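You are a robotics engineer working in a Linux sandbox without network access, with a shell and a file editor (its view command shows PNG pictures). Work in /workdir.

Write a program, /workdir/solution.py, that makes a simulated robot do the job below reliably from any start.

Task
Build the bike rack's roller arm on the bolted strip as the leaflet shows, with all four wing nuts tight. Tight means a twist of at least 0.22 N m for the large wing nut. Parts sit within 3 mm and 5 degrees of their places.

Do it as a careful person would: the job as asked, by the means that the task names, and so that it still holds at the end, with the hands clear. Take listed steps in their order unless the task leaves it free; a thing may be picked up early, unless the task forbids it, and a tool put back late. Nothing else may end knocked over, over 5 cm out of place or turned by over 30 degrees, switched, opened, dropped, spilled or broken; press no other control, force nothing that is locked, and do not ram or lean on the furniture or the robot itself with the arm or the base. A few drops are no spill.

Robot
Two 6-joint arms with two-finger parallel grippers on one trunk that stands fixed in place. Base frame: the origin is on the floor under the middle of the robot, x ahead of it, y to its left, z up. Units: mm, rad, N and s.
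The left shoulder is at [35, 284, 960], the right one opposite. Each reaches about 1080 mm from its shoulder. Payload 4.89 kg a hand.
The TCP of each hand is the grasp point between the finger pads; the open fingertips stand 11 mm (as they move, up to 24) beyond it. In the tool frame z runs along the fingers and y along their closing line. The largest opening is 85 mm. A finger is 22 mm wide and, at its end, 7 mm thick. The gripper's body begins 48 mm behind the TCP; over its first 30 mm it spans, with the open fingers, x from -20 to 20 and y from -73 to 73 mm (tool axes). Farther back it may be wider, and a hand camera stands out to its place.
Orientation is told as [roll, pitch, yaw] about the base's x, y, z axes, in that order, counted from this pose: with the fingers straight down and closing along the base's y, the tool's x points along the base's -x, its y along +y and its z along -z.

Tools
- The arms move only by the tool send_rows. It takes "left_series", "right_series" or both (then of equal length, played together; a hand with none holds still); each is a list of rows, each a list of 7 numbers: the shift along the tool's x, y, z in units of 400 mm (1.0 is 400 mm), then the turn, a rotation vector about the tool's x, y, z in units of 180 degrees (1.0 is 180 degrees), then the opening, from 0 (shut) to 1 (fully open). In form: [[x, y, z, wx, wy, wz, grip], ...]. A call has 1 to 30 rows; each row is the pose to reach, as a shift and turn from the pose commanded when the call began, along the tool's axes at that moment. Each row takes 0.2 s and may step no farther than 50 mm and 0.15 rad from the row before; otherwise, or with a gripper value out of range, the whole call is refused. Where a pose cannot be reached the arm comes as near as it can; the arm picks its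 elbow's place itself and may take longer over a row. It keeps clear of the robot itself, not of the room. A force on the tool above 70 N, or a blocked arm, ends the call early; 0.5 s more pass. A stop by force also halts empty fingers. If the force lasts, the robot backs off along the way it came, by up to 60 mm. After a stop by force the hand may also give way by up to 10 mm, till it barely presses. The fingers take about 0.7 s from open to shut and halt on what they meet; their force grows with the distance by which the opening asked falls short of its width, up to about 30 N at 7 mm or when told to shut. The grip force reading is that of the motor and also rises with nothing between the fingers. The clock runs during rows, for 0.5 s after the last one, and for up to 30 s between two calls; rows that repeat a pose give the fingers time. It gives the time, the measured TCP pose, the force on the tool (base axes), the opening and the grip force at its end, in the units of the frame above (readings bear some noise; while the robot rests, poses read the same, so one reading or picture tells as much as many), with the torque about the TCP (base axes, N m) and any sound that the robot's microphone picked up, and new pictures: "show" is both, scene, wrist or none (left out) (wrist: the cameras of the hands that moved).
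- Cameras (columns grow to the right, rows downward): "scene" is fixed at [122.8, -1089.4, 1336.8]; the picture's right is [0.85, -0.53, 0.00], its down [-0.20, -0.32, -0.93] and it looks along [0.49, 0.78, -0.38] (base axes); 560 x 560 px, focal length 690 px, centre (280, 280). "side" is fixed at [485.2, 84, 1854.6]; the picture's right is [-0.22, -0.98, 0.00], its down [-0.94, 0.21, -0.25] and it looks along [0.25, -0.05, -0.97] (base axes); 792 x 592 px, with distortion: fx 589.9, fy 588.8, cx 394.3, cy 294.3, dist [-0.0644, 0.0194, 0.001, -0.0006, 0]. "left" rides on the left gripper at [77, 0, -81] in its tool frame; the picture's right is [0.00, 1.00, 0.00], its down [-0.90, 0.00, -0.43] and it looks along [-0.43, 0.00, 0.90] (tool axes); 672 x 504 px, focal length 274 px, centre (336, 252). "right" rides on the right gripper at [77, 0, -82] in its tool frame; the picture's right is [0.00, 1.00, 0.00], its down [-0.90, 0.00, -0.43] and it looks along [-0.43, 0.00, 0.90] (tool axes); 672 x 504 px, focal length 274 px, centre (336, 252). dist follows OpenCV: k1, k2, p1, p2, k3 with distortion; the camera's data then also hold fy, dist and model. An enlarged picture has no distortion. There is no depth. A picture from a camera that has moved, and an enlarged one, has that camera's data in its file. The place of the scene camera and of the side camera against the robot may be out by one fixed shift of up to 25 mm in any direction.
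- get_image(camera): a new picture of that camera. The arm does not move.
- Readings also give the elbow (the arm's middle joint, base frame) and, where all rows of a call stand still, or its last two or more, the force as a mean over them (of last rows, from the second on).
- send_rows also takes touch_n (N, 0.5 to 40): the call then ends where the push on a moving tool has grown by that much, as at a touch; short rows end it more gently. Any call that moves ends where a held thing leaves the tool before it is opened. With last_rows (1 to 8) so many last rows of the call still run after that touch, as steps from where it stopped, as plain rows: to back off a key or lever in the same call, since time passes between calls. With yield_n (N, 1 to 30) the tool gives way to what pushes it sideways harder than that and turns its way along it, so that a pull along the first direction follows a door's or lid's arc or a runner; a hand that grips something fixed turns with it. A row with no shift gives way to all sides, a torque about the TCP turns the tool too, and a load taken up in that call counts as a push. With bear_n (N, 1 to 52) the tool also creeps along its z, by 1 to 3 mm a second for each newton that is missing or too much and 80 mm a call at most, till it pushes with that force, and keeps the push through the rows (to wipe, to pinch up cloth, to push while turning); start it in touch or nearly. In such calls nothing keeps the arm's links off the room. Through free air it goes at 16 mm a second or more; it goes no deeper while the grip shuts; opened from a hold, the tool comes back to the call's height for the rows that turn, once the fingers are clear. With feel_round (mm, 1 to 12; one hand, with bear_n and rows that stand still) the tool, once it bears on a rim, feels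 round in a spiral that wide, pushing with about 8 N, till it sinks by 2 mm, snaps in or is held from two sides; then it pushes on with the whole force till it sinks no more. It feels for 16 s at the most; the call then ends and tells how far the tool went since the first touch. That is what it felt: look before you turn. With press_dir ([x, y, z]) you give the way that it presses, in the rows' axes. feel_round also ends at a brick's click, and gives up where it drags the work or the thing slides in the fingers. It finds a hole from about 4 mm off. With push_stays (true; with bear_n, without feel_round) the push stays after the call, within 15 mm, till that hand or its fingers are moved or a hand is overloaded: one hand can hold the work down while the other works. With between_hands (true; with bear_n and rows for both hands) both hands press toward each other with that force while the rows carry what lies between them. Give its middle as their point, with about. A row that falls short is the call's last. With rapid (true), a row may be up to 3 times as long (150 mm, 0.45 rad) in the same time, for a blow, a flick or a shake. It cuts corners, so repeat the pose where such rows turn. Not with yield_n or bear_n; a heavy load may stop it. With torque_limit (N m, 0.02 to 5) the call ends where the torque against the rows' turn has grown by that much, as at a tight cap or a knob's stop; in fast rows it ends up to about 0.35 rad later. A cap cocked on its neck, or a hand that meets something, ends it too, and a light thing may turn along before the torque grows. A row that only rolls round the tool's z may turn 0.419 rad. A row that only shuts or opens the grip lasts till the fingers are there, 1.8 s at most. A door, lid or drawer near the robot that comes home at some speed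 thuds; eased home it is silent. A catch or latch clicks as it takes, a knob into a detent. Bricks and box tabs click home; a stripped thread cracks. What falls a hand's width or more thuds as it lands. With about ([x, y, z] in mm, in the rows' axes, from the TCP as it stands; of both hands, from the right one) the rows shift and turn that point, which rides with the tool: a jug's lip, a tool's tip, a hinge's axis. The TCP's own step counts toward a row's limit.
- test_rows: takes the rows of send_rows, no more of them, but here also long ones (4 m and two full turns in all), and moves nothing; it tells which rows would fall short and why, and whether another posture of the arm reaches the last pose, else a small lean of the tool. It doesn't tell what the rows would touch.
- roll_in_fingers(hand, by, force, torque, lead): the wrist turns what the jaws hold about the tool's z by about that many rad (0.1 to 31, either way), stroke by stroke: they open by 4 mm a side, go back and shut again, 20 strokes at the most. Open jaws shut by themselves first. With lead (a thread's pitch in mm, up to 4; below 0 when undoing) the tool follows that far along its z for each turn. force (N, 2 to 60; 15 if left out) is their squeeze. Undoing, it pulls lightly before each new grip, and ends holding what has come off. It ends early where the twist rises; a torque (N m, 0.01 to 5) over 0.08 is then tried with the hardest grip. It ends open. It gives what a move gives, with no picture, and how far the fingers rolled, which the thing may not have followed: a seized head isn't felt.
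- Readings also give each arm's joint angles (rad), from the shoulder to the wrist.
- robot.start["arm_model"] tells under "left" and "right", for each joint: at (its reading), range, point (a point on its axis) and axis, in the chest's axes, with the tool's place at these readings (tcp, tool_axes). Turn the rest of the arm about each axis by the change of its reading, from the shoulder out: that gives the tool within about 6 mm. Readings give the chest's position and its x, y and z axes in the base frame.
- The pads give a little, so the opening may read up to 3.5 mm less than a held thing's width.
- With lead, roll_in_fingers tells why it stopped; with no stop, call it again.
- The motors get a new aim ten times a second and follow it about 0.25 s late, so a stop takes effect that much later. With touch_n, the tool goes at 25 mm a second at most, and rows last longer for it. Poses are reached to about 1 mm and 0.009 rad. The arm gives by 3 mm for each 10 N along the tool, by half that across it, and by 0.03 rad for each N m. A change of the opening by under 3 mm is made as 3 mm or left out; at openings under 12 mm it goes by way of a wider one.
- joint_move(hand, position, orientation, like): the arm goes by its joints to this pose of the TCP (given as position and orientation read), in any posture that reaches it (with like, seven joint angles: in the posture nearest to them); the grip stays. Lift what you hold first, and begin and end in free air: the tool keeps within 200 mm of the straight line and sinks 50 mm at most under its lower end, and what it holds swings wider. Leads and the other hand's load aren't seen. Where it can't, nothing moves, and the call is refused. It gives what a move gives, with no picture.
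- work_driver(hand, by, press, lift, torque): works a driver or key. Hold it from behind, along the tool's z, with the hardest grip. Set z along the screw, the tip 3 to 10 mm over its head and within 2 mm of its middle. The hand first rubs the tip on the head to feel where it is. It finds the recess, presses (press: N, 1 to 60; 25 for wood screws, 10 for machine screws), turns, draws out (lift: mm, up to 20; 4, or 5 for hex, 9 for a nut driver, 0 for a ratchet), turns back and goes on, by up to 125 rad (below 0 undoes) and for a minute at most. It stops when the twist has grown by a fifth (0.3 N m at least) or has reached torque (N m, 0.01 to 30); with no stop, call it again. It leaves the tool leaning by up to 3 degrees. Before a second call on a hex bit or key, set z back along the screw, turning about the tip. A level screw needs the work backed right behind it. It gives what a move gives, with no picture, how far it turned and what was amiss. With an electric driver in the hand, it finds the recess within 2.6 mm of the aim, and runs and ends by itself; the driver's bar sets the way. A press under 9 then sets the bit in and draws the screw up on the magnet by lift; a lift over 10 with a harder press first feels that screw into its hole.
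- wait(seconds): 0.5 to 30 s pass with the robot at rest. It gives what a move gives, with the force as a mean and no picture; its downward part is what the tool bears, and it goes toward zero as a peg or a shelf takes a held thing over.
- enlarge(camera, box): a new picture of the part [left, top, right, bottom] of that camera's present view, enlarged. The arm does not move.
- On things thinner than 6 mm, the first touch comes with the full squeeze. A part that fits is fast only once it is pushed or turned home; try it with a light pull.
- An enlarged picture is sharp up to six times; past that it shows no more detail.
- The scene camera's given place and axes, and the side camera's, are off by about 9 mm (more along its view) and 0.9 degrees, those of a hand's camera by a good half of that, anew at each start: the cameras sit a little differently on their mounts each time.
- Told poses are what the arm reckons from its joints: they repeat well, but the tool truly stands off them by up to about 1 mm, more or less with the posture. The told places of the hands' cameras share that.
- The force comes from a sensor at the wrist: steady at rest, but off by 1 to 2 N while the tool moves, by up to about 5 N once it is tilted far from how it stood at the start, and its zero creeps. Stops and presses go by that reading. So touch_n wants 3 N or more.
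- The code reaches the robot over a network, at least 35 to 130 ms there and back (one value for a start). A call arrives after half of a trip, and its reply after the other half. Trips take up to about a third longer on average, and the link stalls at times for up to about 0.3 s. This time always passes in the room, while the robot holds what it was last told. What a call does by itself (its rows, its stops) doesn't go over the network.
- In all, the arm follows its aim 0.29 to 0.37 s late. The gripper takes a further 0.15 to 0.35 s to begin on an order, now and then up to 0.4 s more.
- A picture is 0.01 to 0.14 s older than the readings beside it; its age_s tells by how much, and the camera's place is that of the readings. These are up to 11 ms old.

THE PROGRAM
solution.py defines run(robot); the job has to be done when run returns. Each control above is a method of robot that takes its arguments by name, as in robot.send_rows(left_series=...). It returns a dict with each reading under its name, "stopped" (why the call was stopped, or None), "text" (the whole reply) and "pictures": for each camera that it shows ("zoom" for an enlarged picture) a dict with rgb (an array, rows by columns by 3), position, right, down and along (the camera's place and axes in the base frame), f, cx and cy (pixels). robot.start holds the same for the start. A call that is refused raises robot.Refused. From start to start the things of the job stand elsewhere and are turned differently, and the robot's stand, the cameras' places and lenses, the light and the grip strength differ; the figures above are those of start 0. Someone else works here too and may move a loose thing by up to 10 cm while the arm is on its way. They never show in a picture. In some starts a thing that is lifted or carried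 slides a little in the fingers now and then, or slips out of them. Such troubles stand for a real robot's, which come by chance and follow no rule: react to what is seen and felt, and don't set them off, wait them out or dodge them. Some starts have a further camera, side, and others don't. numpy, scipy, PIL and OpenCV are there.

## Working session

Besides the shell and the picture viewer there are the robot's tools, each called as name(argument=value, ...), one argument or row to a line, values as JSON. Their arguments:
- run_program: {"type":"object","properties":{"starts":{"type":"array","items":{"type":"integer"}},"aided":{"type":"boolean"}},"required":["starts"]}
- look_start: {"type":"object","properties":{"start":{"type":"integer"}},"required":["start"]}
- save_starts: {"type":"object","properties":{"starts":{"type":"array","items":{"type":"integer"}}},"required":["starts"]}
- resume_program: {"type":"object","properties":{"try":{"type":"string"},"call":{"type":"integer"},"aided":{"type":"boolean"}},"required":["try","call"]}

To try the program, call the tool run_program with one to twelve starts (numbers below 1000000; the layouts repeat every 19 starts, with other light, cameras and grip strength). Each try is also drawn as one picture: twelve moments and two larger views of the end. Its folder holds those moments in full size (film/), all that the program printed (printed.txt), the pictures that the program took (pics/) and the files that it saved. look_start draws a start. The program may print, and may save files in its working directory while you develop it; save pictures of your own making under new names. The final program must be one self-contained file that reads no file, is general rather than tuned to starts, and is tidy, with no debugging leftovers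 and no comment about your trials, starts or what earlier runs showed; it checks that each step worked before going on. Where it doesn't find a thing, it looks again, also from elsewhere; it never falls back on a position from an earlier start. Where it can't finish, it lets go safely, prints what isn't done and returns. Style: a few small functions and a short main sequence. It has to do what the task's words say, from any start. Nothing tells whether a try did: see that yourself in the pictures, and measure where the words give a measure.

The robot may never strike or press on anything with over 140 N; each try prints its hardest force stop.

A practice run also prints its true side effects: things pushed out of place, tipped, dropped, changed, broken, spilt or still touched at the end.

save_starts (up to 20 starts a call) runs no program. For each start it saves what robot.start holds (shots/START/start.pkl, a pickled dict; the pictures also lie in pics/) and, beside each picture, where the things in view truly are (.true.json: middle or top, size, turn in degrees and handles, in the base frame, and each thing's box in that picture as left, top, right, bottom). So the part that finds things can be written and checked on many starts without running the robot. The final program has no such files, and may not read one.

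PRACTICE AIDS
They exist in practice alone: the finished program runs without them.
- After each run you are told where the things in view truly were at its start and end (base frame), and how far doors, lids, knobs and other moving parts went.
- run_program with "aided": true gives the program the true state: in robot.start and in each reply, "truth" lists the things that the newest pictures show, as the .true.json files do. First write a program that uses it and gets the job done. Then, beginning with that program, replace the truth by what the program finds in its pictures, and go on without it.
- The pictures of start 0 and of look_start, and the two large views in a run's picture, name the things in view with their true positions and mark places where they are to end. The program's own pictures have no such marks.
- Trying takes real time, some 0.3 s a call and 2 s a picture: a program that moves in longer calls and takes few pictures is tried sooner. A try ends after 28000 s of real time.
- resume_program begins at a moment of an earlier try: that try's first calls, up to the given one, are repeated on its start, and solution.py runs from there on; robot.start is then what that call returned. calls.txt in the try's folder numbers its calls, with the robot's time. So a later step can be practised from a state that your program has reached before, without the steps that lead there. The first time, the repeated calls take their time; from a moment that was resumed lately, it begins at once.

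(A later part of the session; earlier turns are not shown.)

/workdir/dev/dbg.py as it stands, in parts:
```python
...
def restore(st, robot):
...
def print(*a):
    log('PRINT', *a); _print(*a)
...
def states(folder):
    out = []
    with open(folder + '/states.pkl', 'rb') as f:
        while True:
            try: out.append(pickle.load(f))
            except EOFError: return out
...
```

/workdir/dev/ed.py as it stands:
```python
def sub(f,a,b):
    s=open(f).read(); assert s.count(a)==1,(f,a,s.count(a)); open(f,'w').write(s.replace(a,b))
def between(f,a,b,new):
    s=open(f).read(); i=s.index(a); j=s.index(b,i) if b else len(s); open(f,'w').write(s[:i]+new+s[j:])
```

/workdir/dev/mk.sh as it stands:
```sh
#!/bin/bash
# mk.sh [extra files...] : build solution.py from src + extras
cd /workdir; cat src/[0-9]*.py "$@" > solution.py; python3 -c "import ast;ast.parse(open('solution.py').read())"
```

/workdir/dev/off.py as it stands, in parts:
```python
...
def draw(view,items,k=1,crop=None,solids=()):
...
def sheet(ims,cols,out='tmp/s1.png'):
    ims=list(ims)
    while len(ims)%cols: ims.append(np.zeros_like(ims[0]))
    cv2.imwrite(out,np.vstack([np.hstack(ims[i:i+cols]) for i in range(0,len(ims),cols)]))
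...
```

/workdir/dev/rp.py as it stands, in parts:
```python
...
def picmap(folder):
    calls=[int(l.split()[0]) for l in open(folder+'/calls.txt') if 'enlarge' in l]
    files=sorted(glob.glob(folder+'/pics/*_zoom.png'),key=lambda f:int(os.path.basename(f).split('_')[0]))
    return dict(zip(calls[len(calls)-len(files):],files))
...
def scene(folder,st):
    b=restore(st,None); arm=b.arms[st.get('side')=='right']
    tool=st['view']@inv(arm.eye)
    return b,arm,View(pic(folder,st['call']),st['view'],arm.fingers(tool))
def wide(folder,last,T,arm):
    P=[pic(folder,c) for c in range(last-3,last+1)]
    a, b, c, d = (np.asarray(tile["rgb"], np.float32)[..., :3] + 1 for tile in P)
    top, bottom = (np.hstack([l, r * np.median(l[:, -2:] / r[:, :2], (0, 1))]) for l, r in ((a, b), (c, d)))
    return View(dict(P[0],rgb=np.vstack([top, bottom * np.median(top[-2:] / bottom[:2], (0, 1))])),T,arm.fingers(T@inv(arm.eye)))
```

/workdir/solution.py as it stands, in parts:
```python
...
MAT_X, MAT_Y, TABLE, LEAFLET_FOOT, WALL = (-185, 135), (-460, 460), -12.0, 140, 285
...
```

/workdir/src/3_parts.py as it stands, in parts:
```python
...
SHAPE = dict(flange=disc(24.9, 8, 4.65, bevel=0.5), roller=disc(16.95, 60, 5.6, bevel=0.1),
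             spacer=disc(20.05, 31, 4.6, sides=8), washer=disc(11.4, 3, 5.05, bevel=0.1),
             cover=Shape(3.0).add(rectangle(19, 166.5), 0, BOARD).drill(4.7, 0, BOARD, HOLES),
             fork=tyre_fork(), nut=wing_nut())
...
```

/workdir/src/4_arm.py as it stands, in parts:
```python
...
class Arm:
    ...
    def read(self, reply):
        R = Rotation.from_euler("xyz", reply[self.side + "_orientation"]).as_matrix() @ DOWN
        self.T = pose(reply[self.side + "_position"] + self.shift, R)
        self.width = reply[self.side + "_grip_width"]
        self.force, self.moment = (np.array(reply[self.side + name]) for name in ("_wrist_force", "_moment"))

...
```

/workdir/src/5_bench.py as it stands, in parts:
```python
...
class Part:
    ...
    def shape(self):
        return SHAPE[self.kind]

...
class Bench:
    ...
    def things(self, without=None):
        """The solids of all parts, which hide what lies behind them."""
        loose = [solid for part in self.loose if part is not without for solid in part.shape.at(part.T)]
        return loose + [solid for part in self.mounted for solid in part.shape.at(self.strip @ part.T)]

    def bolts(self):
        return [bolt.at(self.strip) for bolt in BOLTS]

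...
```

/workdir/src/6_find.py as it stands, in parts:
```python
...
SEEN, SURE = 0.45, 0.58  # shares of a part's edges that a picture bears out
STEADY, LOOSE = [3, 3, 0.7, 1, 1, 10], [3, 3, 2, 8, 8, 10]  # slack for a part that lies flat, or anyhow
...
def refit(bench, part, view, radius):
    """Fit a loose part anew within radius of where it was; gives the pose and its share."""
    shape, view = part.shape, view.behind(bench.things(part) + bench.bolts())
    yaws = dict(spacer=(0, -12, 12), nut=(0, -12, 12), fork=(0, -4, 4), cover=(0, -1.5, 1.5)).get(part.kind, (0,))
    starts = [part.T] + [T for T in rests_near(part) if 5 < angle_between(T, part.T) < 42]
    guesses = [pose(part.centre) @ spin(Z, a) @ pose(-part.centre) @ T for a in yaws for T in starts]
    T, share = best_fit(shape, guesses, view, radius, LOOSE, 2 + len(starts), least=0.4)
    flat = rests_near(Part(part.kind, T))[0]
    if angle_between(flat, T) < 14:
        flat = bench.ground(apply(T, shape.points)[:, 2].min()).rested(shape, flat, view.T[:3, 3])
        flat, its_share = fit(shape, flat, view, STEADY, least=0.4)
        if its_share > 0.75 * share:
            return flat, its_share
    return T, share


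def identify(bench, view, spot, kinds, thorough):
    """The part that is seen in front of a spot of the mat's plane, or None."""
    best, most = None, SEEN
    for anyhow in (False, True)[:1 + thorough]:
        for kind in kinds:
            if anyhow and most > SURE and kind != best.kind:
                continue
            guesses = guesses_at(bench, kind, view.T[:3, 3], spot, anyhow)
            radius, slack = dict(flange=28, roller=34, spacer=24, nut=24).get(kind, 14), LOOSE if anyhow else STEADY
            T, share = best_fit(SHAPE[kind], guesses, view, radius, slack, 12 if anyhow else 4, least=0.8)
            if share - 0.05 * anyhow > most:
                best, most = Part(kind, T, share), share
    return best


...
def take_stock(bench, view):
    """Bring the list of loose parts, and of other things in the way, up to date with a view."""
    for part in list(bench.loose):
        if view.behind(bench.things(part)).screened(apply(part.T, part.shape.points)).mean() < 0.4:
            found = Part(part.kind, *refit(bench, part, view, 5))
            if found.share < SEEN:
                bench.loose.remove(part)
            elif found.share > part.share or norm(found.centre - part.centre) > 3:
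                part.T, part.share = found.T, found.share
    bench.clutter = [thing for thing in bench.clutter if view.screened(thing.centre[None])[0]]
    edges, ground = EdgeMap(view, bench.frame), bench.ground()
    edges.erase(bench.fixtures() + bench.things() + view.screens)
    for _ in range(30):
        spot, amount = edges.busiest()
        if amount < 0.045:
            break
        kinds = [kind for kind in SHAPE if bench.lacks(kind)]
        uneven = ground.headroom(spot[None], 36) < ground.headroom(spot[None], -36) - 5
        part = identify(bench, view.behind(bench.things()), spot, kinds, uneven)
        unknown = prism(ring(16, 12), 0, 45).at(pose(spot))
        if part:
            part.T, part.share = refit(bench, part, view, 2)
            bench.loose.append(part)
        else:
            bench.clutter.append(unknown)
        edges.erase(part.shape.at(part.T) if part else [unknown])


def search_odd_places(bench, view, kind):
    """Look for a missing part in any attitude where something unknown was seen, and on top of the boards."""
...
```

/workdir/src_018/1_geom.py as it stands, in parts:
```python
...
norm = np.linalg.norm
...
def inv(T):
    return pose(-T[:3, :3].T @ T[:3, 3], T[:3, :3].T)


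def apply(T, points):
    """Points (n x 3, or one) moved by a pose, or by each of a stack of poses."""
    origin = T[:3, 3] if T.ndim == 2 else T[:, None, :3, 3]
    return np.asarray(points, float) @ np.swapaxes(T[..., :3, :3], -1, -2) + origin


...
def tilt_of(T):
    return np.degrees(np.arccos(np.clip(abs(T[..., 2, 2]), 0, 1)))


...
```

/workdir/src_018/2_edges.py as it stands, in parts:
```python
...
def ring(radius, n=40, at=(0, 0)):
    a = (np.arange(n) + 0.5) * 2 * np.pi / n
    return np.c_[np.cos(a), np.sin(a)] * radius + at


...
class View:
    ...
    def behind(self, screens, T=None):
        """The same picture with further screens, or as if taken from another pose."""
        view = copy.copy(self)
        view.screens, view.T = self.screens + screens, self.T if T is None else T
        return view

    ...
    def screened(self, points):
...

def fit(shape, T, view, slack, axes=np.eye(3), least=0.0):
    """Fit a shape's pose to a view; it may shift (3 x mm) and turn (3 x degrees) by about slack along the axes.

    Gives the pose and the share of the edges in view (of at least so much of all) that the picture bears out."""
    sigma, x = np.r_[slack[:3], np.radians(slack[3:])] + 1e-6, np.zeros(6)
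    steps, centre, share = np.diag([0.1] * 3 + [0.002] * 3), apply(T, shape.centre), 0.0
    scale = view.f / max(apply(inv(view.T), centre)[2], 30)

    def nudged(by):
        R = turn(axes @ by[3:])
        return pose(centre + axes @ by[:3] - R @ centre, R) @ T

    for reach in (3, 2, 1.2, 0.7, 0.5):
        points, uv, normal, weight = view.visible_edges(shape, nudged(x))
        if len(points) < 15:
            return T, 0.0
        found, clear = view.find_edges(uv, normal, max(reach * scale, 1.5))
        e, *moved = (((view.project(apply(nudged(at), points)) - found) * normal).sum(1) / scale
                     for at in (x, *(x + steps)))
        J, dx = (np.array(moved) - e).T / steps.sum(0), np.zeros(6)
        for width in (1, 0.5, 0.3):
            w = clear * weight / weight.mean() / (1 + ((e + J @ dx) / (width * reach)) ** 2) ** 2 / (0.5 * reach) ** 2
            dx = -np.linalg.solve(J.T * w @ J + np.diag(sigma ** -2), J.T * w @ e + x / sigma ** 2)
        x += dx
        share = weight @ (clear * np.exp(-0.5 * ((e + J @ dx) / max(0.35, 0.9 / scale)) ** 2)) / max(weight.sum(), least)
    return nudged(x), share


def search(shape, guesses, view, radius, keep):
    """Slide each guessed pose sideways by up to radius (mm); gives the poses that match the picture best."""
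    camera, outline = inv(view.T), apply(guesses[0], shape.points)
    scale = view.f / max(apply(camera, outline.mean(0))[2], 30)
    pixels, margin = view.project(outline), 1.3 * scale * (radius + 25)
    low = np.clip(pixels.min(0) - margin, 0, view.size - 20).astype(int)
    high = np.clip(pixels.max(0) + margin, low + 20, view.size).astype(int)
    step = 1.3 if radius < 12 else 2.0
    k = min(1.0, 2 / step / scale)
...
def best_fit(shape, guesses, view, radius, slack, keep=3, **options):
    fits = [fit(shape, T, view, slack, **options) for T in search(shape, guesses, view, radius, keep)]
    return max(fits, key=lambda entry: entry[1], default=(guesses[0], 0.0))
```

```bash
cd /workdir; cat > tmp/a.py <<'E'
exec(open('dev/rp.py').read())
folder='runs/018_start7'; S=states(folder); st=[s for s in S if s['tag']=='stock'][-1]
b=restore(st,None); arm=min(b.arms,key=lambda a:norm((a.T@a.eye-st['view'])[:3,3])); v=wide(folder,st['call'],st['view'],arm)
print([(p.kind,round(p.share,2),apply(inv(b.frame),p.centre).round()) for p in b.loose],len(b.clutter))
take_stock(b,v)
print([(p.kind,round(p.share,2),apply(inv(b.frame),p.centre).round()) for p in b.loose],[apply(inv(b.frame),c.centre).round()[:2] for c in b.clutter])
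im=draw(v,[(p.shape,p.T) for p in b.loose],solids=b.clutter); cv2.imwrite('tmp/s1.png',im)
E
OMP_NUM_THREADS=1 timeout 400 python3 tmp/a.py; grep -h "stock" runs/018_*/log.txt | cut -c1-200
```

```text
[('cover', np.float64(0.93), array([101.,   1.,  17.])), ('fork', np.float64(0.79), array([ 72., 330.,  19.])), ('washer', np.float64(0.9), array([   1., -235.,   13.])), ('washer', np.float64(0.89), array([   1., -290.,   13.])), ('washer', np.float64(0.86), array([   1., -345.,   13.])), ('washer', np.float64(0.81), array([   1., -400.,   13.])), ('nut', np.float64(0.62), array([ -85., -417.,    8.])), ('nut', np.float64(0.71), array([  37., -265.,    8.])), ('nut', np.float64(0.56), array([-196., -334.,   -2.])), ('spacer', np.float64(0.87), array([  85., -230.,   16.])), ('spacer', np.float64(0.85), array([  75., -355.,   16.])), ('spacer', np.float64(0.86), array([ -67., -298.,   15.])), ('nut', np.float64(0.56), array([-127., -443.,    8.])), ('spacer', np.float64(0.83), array([ 113., -292.,   16.]))] 13
[('cover', np.float64(0.93), array([101.,   1.,  17.])), ('fork', np.float64(0.89), array([ 72., 330.,  18.])), ('washer', np.float64(0.9), array([   1., -235.,   13.])), ('washer', np.float64(0.89), array([   1., -290.,   13.])), ('washer', np.float64(0.86), array([   1., -345.,   13.])), ('washer', np.float64(0.81), array([   1., -400.,   13.])), ('nut', np.float64(0.62), array([ -85., -417.,    8.])), ('nut', np.float64(0.71), array([  37., -265.,    8.])), ('nut', np.float64(0.56), array([-196., -334.,   -2.])), ('spacer', np.float64(0.87), array([  85., -230.,   16.])), ('spacer', np.float64(0.85), array([  75., -355.,   16.])), ('spacer', np.float64(0.86), array([ -67., -298.,   15.])), ('nut', np.float64(0.56), array([-127., -443.,    8.])), ('spacer', np.float64(0.83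), array([ 113., -292.,   16.])), ('flange', np.float64(0.62), array([-25.,  -2.,  25.]))] [array([ 132., -639.]), array([ 159., -612.]), array([  54., -564.]), array([  24., -594.]), array([-114., -537.]), array([ 129., -576.]), array([ 171., -588.]), array([  81., -552.]), array([ -78., -543.]), array([ -12., -558.]), array([-15., 510.])]
  14   20.5 stock 7.9s lacks ['spacer', 'nut'] clutter 3 co0.90 fo0.81 wa0.60 wa0.60 wa0.60 wa0.60 ro0.87 ro0.83 fl0.76 fl0.69 fl0.71 fl0.80
  14   20.5 stock 16.5s lacks ['nut'] clutter 12 co0.92 fo0.81 wa0.90 wa0.88 wa0.84 wa0.80 ro0.87 ro0.83 fl0.76 fl0.69 fl0.71 fl0.80 nu0.65 nu0.67 sp0.82 sp0.81 sp0.88 nu0.58 nu0.56 sp0.85
  25   65.7 stock 0.7s lacks ['nut'] clutter 12 co0.94 fo0.88 wa0.90 wa0.88 wa0.84 wa0.80 ro0.87 ro0.83 fl0.76 fl0.73 fl0.80 nu0.65 nu0.67 sp0.82 sp0.81 sp0.88 nu0.58 nu0.56 sp0.85 fl0.72
  14   18.7 stock 8.7s lacks ['spacer', 'nut'] clutter 3 co0.89 fo0.76 wa0.60 wa0.60 wa0.60 wa0.60 ro0.93/10 ro0.73 fl0.71/29 fl0.63 fl0.66 fl0.60 sp0.45
  14   18.7 stock 8.2s lacks [] clutter 12 co0.92 fo0.76 wa0.90 wa0.90 wa0.86 wa0.79 ro0.93/10 ro0.73 fl0.71/29 fl0.63 fl0.66 fl0.60 sp0.45 nu0.64 nu0.79 nu0.61 sp0.84 sp0.87 sp0.93 nu0.60/28 sp0.83
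  25   56.5 stock 0.7s lacks ['nut'] clutter 11 co0.92 fo0.84 wa0.90 wa0.90 wa0.86 wa0.79 ro0.64 ro0.73 fl0.71/29 fl0.74 fl0.77 sp0.45 nu0.64 nu0.58 nu0.61 sp0.84 sp0.87 sp0.93 nu0.60/28 sp0.83 fl0.74
  14   17.3 stock 8.7s lacks ['spacer', 'nut'] clutter 2 co0.92 fo0.81 wa0.60 wa0.60 wa0.60 wa0.60 ro0.96 ro0.83 fl0.80/21 fl0.74 fl0.78 nu0.91 fl0.68 sp0.48
  14   17.3 stock 8.0s lacks [] clutter 11 co0.93 fo0.81 wa0.91 wa0.90 wa0.87 wa0.82 ro0.96 ro0.83 fl0.80/21 fl0.74 fl0.78 nu0.91 fl0.68 sp0.48 nu0.78 sp0.83 sp0.83 nu0.65 nu0.67 sp0.84 sp0.88/26
  25   53.5 stock 0.2s lacks [] clutter 11 co0.93 fo0.84 wa0.91 wa0.90 wa0.87 wa0.82 ro0.96 ro0.83 fl0.80/21 fl0.74 nu0.91 fl0.78 sp0.48 nu0.78 sp0.83 sp0.83 nu0.65 nu0.67 sp0.84 sp0.88/26 fl0.68
 581 1243.0 stock 0.2s lacks [] clutter 15 sp0.48 nu0.72
  14   18.1 stock 4.0s lacks ['spacer', 'nut'] clutter 2 co0.91 fo0.79 wa0.60 wa0.60 wa0.60 wa0.60 ro0.87 ro0.80 fl0.71 fl0.78 fl0.73 fl0.69 sp0.52
  14   18.1 stock 15.5s lacks [] clutter 11 co0.91 fo0.79 wa0.90 wa0.89 wa0.84 wa0.78 ro0.87 ro0.80 fl0.71 fl0.78 fl0.73 fl0.69 sp0.52 nu0.67 nu0.65 sp0.84 nu0.65/45 sp0.83 sp0.90 nu0.60 sp0.84
  26   64.4 stock 0.2s lacks [] clutter 12 co0.91 fo0.83 wa0.90 wa0.89 wa0.84 wa0.78 ro0.87 ro0.80 fl0.71 fl0.78 fl0.79 sp0.52 nu0.67 nu0.65 sp0.84 nu0.65/45 sp0.83 sp0.90 nu0.60 sp0.84 fl0.75
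  14   17.5 stock 7.8s lacks ['spacer', 'nut'] clutter 2 co0.90 fo0.82 wa0.60 wa0.60 wa0.60 wa0.60 ro0.85 ro0.80 fl0.72 fl0.76 fl0.76 fl0.76 sp0.50
  14   17.5 stock 11.5s lacks [] clutter 12 co0.93 fo0.82 wa0.90 wa0.89 wa0.84 wa0.80 ro0.85 ro0.80 fl0.72 fl0.76 fl0.76 fl0.76 sp0.50 nu0.81 nu0.65 nu0.69 nu0.89 sp0.78 sp0.86 sp0.86 sp0.84
  14   18.9 stock 3.2s lacks ['spacer', 'nut'] clutter 1 co0.90 fo0.77 wa0.60 wa0.60 wa0.60 wa0.60 ro0.95 ro0.78 fl0.67 fl0.77/22 fl0.78 fl0.72 sp0.52
  14   18.9 stock 17.9s lacks ['nut'] clutter 11 co0.93 fo0.77 wa0.90 wa0.89 wa0.86 wa0.81 ro0.95 ro0.78 fl0.67 fl0.77/22 fl0.78 fl0.72 sp0.52 nu0.62 nu0.71 nu0.56 sp0.87 sp0.85 sp0.86 nu0.56 sp0.83
  59  129.8 stock 1.5s lacks ['nut'] clutter 13 co0.93 fo0.79 wa0.90 wa0.89 wa0.86 wa0.81 ro0.95 fl0.78 fl0.74 nu0.62 nu0.71 nu0.56 sp0.87 sp0.85 sp0.86 nu0.56 sp0.83 ro0.96
 129  273.2 stock 0.8s lacks ['nut'] clutter 11 co0.93 fo0.89 wa0.90 wa0.89 wa0.86 wa0.81 nu0.62 nu0.71 nu0.56 sp0.87 sp0.85 sp0.86 nu0.56 sp0.83 fl0.62/76
```

View /workdir/tmp/s1.png

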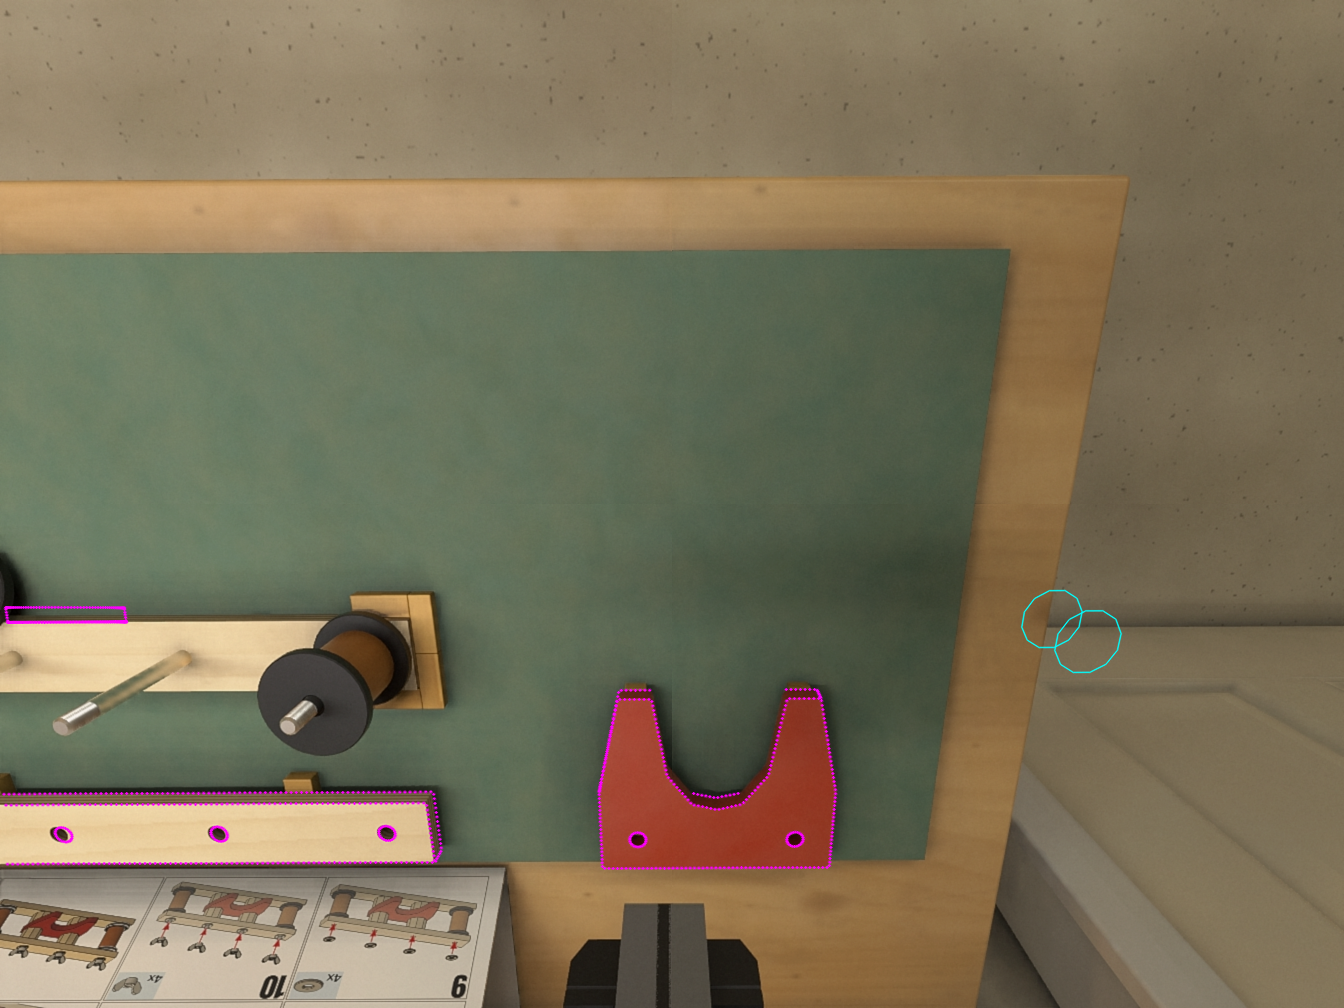

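```bash
cd /workdir; python3 - <<'E'
exec(open('/workdir/dev/ed.py').read())
f='/workdir/src/2_edges.py'
sub(f,'''        share = weight @ (clear * np.exp(-0.5 * ((e + J @ dx) / max(0.35, 0.9 / scale)) ** 2)) / max(weight.sum(), least)
    return nudged(x), share
''','''    support = clear * np.exp(-0.5 * ((e + J @ dx) / max(0.35, 0.9 / scale)) ** 2)
    share = weight @ support / max(weight.sum(), least)
    facing = weight * (ring(1, 24) @ normal.T) ** 4 + 1e-9
    global WEAK; WEAK = (facing @ support / facing.sum(1)).min()
    return nudged(x), share
''')
E
cat > tmp/a.py <<'E'
exec(open('dev/rp.py').read())
from collections import defaultdict
R=defaultdict(list)
for folder in sorted(glob.glob('runs/018_*')+glob.glob('runs/015_*')):
  S=states(folder); stocks=[s for s in S if s['tag']=='stock']; first=[s for s in S if s['tag']=='fill'][0]
  for k,st in enumerate(stocks[:2]):
    b=restore(first,None); arm=b.arms[k]; v=wide(folder,[8,14][k] if 0 else sorted(picmap(folder))[4+4*k],st['view'],arm)
    for p in b.loose:
        vv=v.behind(b.things(p))
        if vv.screened(apply(p.T,p.shape.points)).mean()<0.3:
            T,s=fit(p.shape,p.T,vv,STEADY,least=0.4)
            if s<0.6 or WEAK<0.7*s: print(folder[5:],k,p.kind,'%.2f %.2f'%(s,WEAK),apply(inv(b.frame),p.centre).round(),round(tilt_of(p.T)))
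            R['wide '+p.kind].append((s,WEAK))
  for st in S:
    if st['tag']=='locate':
        b,arm,v=scene(folder,st); p=b.loose[st['index']]; T,s=fit(p.shape,p.T,v.behind(b.things(p)+b.bolts()),STEADY,least=0.4)
        R['loc%d '%(st['radius']>10)+p.kind].append((s,WEAK))
        if WEAK<0.3: print('   ',folder[5:],st['call'],st['radius'],p.kind,'%.2f %.2f'%(s,WEAK),apply(inv(b.frame),p.centre).round(),round(tilt_of(p.T)))
for k in sorted(R):
    a=np.array(R[k]); print(k,len(a),'share',np.percentile(a[:,0],[0,10,50]),'gap',np.percentile(a[:,0]-a[:,1],[50,90,100]))
E
OMP_NUM_THREADS=1 timeout 550 python3 tmp/a.py
```

```text
015_start0 0 spacer 0.48 0.07 [218. 510.   6.] 90
    015_start0 25 7 nut 0.10 0.09 [  56. -205.    3.] 84
    015_start0 819 26 nut 0.13 0.10 [-138. -632.   -4.] 90
    015_start0 1048 26 nut 0.18 0.14 [-129. -620.   -4.] 89
015_start1 0 spacer 0.27 0.03 [195. 531.   6.] 90
    015_start1 167 26 spacer 0.03 0.02 [  55. -232.   16.] 0
    015_start1 1087 26 nut 0.16 0.12 [-139. -612.   -0.] 77
    015_start1 1164 26 nut 0.18 0.14 [-141. -613.   -2.] 77
    015_start1 1259 26 nut 0.10 0.05 [ 93. -81.  16.] 56
    015_start1 1289 26 nut 0.47 0.19 [ 67. -82.  18.] 85
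015_start5 0 spacer 0.51 0.06 [218. 509.   6.] 90
    015_start5 886 26 nut 0.22 0.12 [-141. -612.    4.] 72
    015_start5 897 26 nut 0.17 0.11 [-149.  -75.    6.] 81
    015_start5 1197 26 nut 0.29 0.26 [ -82. -312.    7.] 89
    015_start9 257 26 spacer 0.06 0.06 [ 122. -306.   15.] 0
018_start10 1 nut 0.59 0.58 [  -4. -449.    8.] 90
018_start10 1 nut 0.56 0.48 [ -80. -449.    8.] 90
    018_start10 20 7 flange 0.10 0.08 [-31. 307.   4.] 2
018_start13 0 cover 0.90 0.60 [101.   0.  17.] 1
018_start13 0 spacer 0.45 0.03 [195. 531.   7.] 90
    018_start13 20 7 flange 0.08 0.02 [-159.   64.    5.] 0
018_start14 0 spacer 0.47 0.05 [194. 531.   6.] 90
018_start14 1 nut 0.40 0.32 [-158.  -51.    9.] 89
    018_start14 20 7 flange 0.05 0.05 [-97. 426.   4.] 0
018_start17 0 spacer 0.33 0.10 [217. 510.   7.] 90
018_start17 1 cover 0.91 0.60 [101.  -0.  18.] 1
    018_start17 19 7 flange 0.10 0.09 [-130.  388.    4.] 0
018_start5 0 spacer 0.31 0.06 [219. 510.   6.] 90
018_start7 0 spacer 0.52 0.07 [217. 509.   7.] 90
018_start7 1 nut 0.59 0.45 [-196. -334.   -2.] 90
018_start7 1 nut 0.56 0.55 [-127. -443.    8.] 89
    018_start7 54 26 roller 0.02 0.02 [ 55. 213.  31.] 0
    018_start7 133 26 flange 0.57 0.01 [-19.  17.  25.] 75
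    018_start7 136 26 flange 0.64 0.02 [-18.   2.  25.] 73
loc0 cover 9 share [0.79 0.81 0.85] gap [0.22 0.25 0.25]
loc0 flange 44 share [0.05 0.64 0.77] gap [0.06 0.12 0.16]
loc0 fork 15 share [0.72 0.76 0.77] gap [0.05 0.07 0.08]
loc0 nut 124 share [0.1  0.69 0.76] gap [0.04 0.09 0.14]
loc0 roller 20 share [0.61 0.62 0.67] gap [0.08 0.1  0.2 ]
loc0 spacer 38 share [0.77 0.8  0.83] gap [0.02 0.04 0.04]
loc0 washer 37 share [0.67 0.77 0.81] gap [0.02 0.05 0.07]
loc1 cover 9 share [0.86 0.93 0.97] gap [0.04 0.09 0.23]
loc1 flange 46 share [0.57 0.64 0.72] gap [0.04 0.07 0.62]
loc1 fork 21 share [0.71 0.72 0.74] gap [0.05 0.07 0.07]
loc1 nut 266 share [0.1  0.53 0.73] gap [0.05 0.09 0.27]
loc1 roller 21 share [0.02 0.6  0.69] gap [0.05 0.11 0.16]
loc1 spacer 42 share [0.03 0.75 0.84] gap [0.02 0.04 0.07]
loc1 washer 38 share [0.61 0.7  0.76] gap [0.08 0.16 0.18]
wide cover 20 share [0.9  0.91 0.92] gap [0.19 0.27 0.32]
wide flange 41 share [0.6  0.69 0.75] gap [0.04 0.09 0.14]
wide fork 10 share [0.76 0.78 0.8 ] gap [0.03 0.04 0.04]
wide nut 40 share [0.4  0.59 0.66] gap [0.06 0.14 0.16]
wide roller 20 share [0.76 0.8  0.83] gap [0.05 0.1  0.12]
wide spacer 47 share [0.27 0.48 0.83] gap [0.06 0.31 0.45]
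wide washer 40 share [0.78 0.8  0.88] gap [0.04 0.07 0.08]
```

```bash
cd /workdir; python3 - <<'E'
exec(open('/workdir/dev/ed.py').read())
f='/workdir/src/2_edges.py'
between(f,'    support = clear * np.exp','def search(','''    support = clear * np.exp(-0.5 * ((e + J @ dx) / max(0.35, 0.9 / scale)) ** 2)
    facing = weight * (ring(1, 24) @ normal.T) ** 4 + 1e-9
    weakest = (facing @ support / facing.sum(1)).min() if all_round else 1
    return nudged(x), min(weight @ support / max(weight.sum(), least), weakest + 0.25)


''')
sub(f,'''axes=np.eye(3), least=0.0):''','''axes=np.eye(3), least=0.0, all_round=False):''')
sub(f,'''    Gives the pose and the share of the edges in view (of at least so much of all) that the picture bears out."""
''','''    Gives the pose and the share of the edges in view (of at least so much of all) that the picture bears out.
    With all_round, that share is low unless edges of every direction are borne out."""
''')
sub(f,'''    steps, centre, share = np.diag([0.1] * 3 + [0.002] * 3), apply(T, shape.centre), 0.0
''','''    steps, centre = np.diag([0.1] * 3 + [0.002] * 3), apply(T, shape.centre)
''')
f='/workdir/src/6_find.py'
sub(f,'2 + len(starts), least=0.4)','2 + len(starts), least=0.4, all_round=True)')
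sub(f,'STEADY, least=0.4)','STEADY, least=0.4, all_round=True)')
sub(f,'''            T, share = best_fit(SHAPE[kind], guesses, view, radius, slack, 12 if anyhow else 4, least=0.8)''','''            T, share = best_fit(SHAPE[kind], guesses, view, radius, slack, 4 + 8 * anyhow, least=0.8, all_round=True)''')
sub(f,'''    if part:
        part.T, part.share = refit(bench, part, view, 2)
        bench.loose.append(part)
        bench.clutter = [thing for thing in bench.clutter if norm((thing.centre - part.centre)[:2]) > 45]
''','''    if part and part.share > (SEEN + SURE) / 2:
        bench.loose.append(part)
        bench.clutter = [thing for thing in bench.clutter if norm((thing.centre - part.centre)[:2]) > 45]
''')
E
cat > tmp/a.py <<'E'
exec(open('dev/rp.py').read())
for folder in sys.argv[1:]:
  S=states(folder); stocks=[s for s in S if s['tag']=='stock']; b=restore(stocks[0],None); t=time.time()
  for k,st in enumerate(stocks[:2]):
    v=wide(folder,sorted(picmap(folder))[4+4*k],st['view'],b.arms[k]); take_stock(b,v)
  print(folder,'%.0fs'%(time.time()-t),len(b.clutter),' '.join(f'{p.kind[:2]}{p.share:.2f}' + (f'/{tilt_of(p.T):.0f}' if 3 < tilt_of(p.T) < 87 else '') for p in b.loose))
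  for kind in ('washer','nut','spacer','flange','roller'):
    n=len(b.loose); search_odd_places(b,v,kind)
    if b.loose[n:]: print('  ',kind,[(round(p.share,2),apply(inv(b.frame),p.centre).round()) for p in b.loose[n:]])
    b.loose=b.loose[:n]
E
(OMP_NUM_THREADS=1 timeout 550 python3 tmp/a.py runs/018_start{7,10,13} > tmp/o1.txt 2>&1 & OMP_NUM_THREADS=1 timeout 550 python3 tmp/a.py runs/018_start{14,17,5} > tmp/o2.txt 2>&1; wait); cat tmp/o1.txt tmp/o2.txt
```

```text
runs/018_start7 26s 12 co0.93 fo0.77 wa0.90 wa0.89 wa0.86 wa0.81 ro0.95 ro0.78 fl0.67 fl0.77/22 fl0.78 fl0.72 nu0.62 nu0.71 nu0.56 sp0.88 sp0.86 sp0.86 nu0.56 sp0.83
   washer [(np.float64(0.59), array([ 136., -577.,   -3.]))]
   spacer [(np.float64(0.53), array([ 104., -635.,   13.]))]
runs/018_start10 32s 12 co0.92 fo0.81 wa0.90 wa0.88 wa0.84 wa0.80 ro0.87 ro0.83 fl0.76 fl0.69 fl0.71 fl0.80 nu0.65 nu0.67 sp0.83 sp0.81 sp0.88 nu0.58 nu0.56 sp0.85
   washer [(np.float64(0.61), array([ 142., -614.,   -2.]))]
runs/018_start13 20s 13 co0.92 fo0.76 wa0.90 wa0.90 wa0.86 wa0.79 ro0.93/10 ro0.73 fl0.71/29 fl0.63 fl0.66 fl0.60 nu0.64 nu0.79 nu0.61 sp0.84 sp0.87 sp0.93 nu0.60/28 sp0.83
   washer [(np.float64(0.58), array([ 138., -615.,   -2.]))]
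runs/018_start14 21s 12 co0.93 fo0.81 wa0.91 wa0.90 wa0.87 wa0.82 ro0.96 ro0.83 fl0.80/21 fl0.74 fl0.78 nu0.91 fl0.68 nu0.78 sp0.83 sp0.83 nu0.65 nu0.67 sp0.84 sp0.89/26
   washer [(np.float64(0.58), array([  97., -551.,   -0.]))]
   spacer [(np.float64(0.56), array([ 105., -635.,   13.]))]
   roller [(np.float64(0.53), array([  92., -139.,   43.]))]
runs/018_start17 26s 12 co0.91 fo0.79 wa0.90 wa0.89 wa0.84 wa0.78 ro0.87 ro0.80 fl0.71 fl0.78 fl0.73 fl0.69 nu0.67 nu0.65 sp0.84 nu0.65/45 sp0.83 sp0.90 nu0.60 sp0.85
   washer [(np.float64(0.65), array([ 159., -599.,   -4.]))]
runs/018_start5 23s 13 co0.93 fo0.82 wa0.90 wa0.89 wa0.84 wa0.80 ro0.85 ro0.80 fl0.72 fl0.76 fl0.76 fl0.76 nu0.81 nu0.65 nu0.69 nu0.89 sp0.77 sp0.86 sp0.85 sp0.84
   washer [(np.float64(0.62), array([  47., -574.,   -2.]))]
```

```bash
cd /workdir; cat > tmp/a.py <<'E'
exec(open('dev/rp.py').read())
ims=[]
for folder in sys.argv[1:]:
  S=states(folder); stocks=[s for s in S if s['tag']=='stock']; b=restore([s for s in S if s['tag']=='fill'][0],None)
  v=wide(folder,sorted(picmap(folder))[8],stocks[1]['view'],b.arms[1])
  ims.append(cv2.resize(draw(v,[],solids=b.clutter),(672,504),interpolation=cv2.INTER_AREA))
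sheet(ims,2)
E
OMP_NUM_THREADS=1 timeout 550 python3 tmp/a.py runs/018_start{7,10,13,17}
```

```text
(no output)
```

View /workdir/tmp/s1.png

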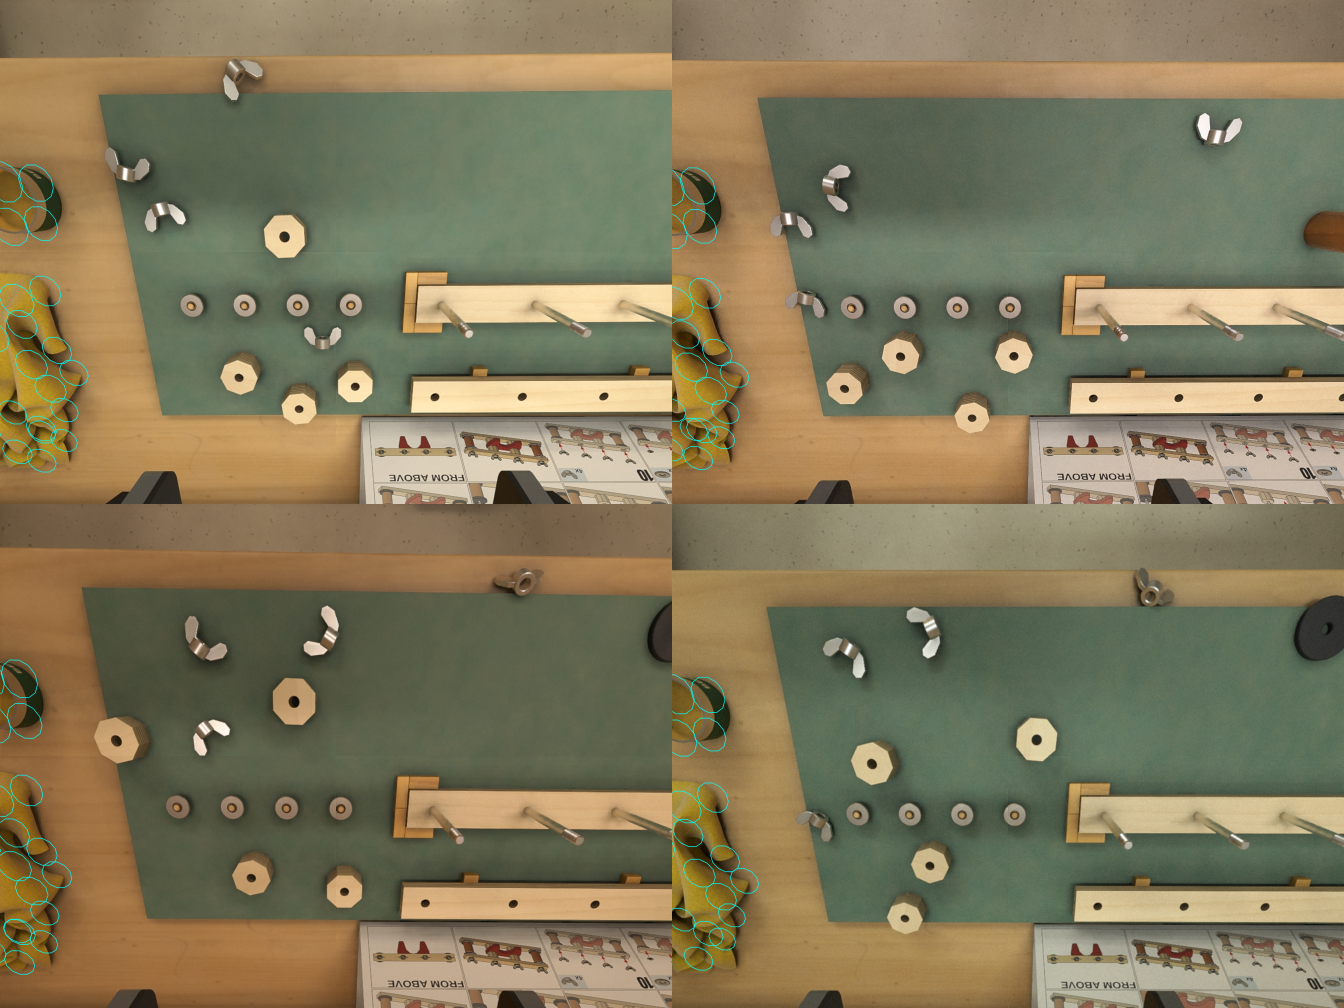

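```bash
cd /workdir; python3 - <<'E'
exec(open('/workdir/dev/ed.py').read())
f='/workdir/src/6_find.py'
sub(f,'''    best, most = None, SEEN
    for anyhow in (False, True)[:1 + thorough]:''','''    astray = abs(apply(inv(bench.frame), spot)[1]) > MAT_Y[1] + 55  # among things that are no part of the kit
    best, most = None, SURE + 0.1 if astray else SEEN
    for anyhow in (False, True)[:1 + (thorough and not astray)]:''')
sub(f,'part.share > (SEEN + SURE) / 2','part.share > SURE - 0.03')
E
rm -rf tmp/slots; mkdir -p tmp/slots; bash dev/mk.sh dev/dbg.py dev/x5.py; python3 -m pyflakes solution.py 2>/dev/null | head; python3 -c "
for n in (0,1,2,3,4,9): print(n+19*5, end=' ')
for n in (6,8,11,12,15,16): print(n+19*270, end=' ')"
```

```text
95 96 97 98 99 104 5136 5138 5141 5142 5145 5146 
```

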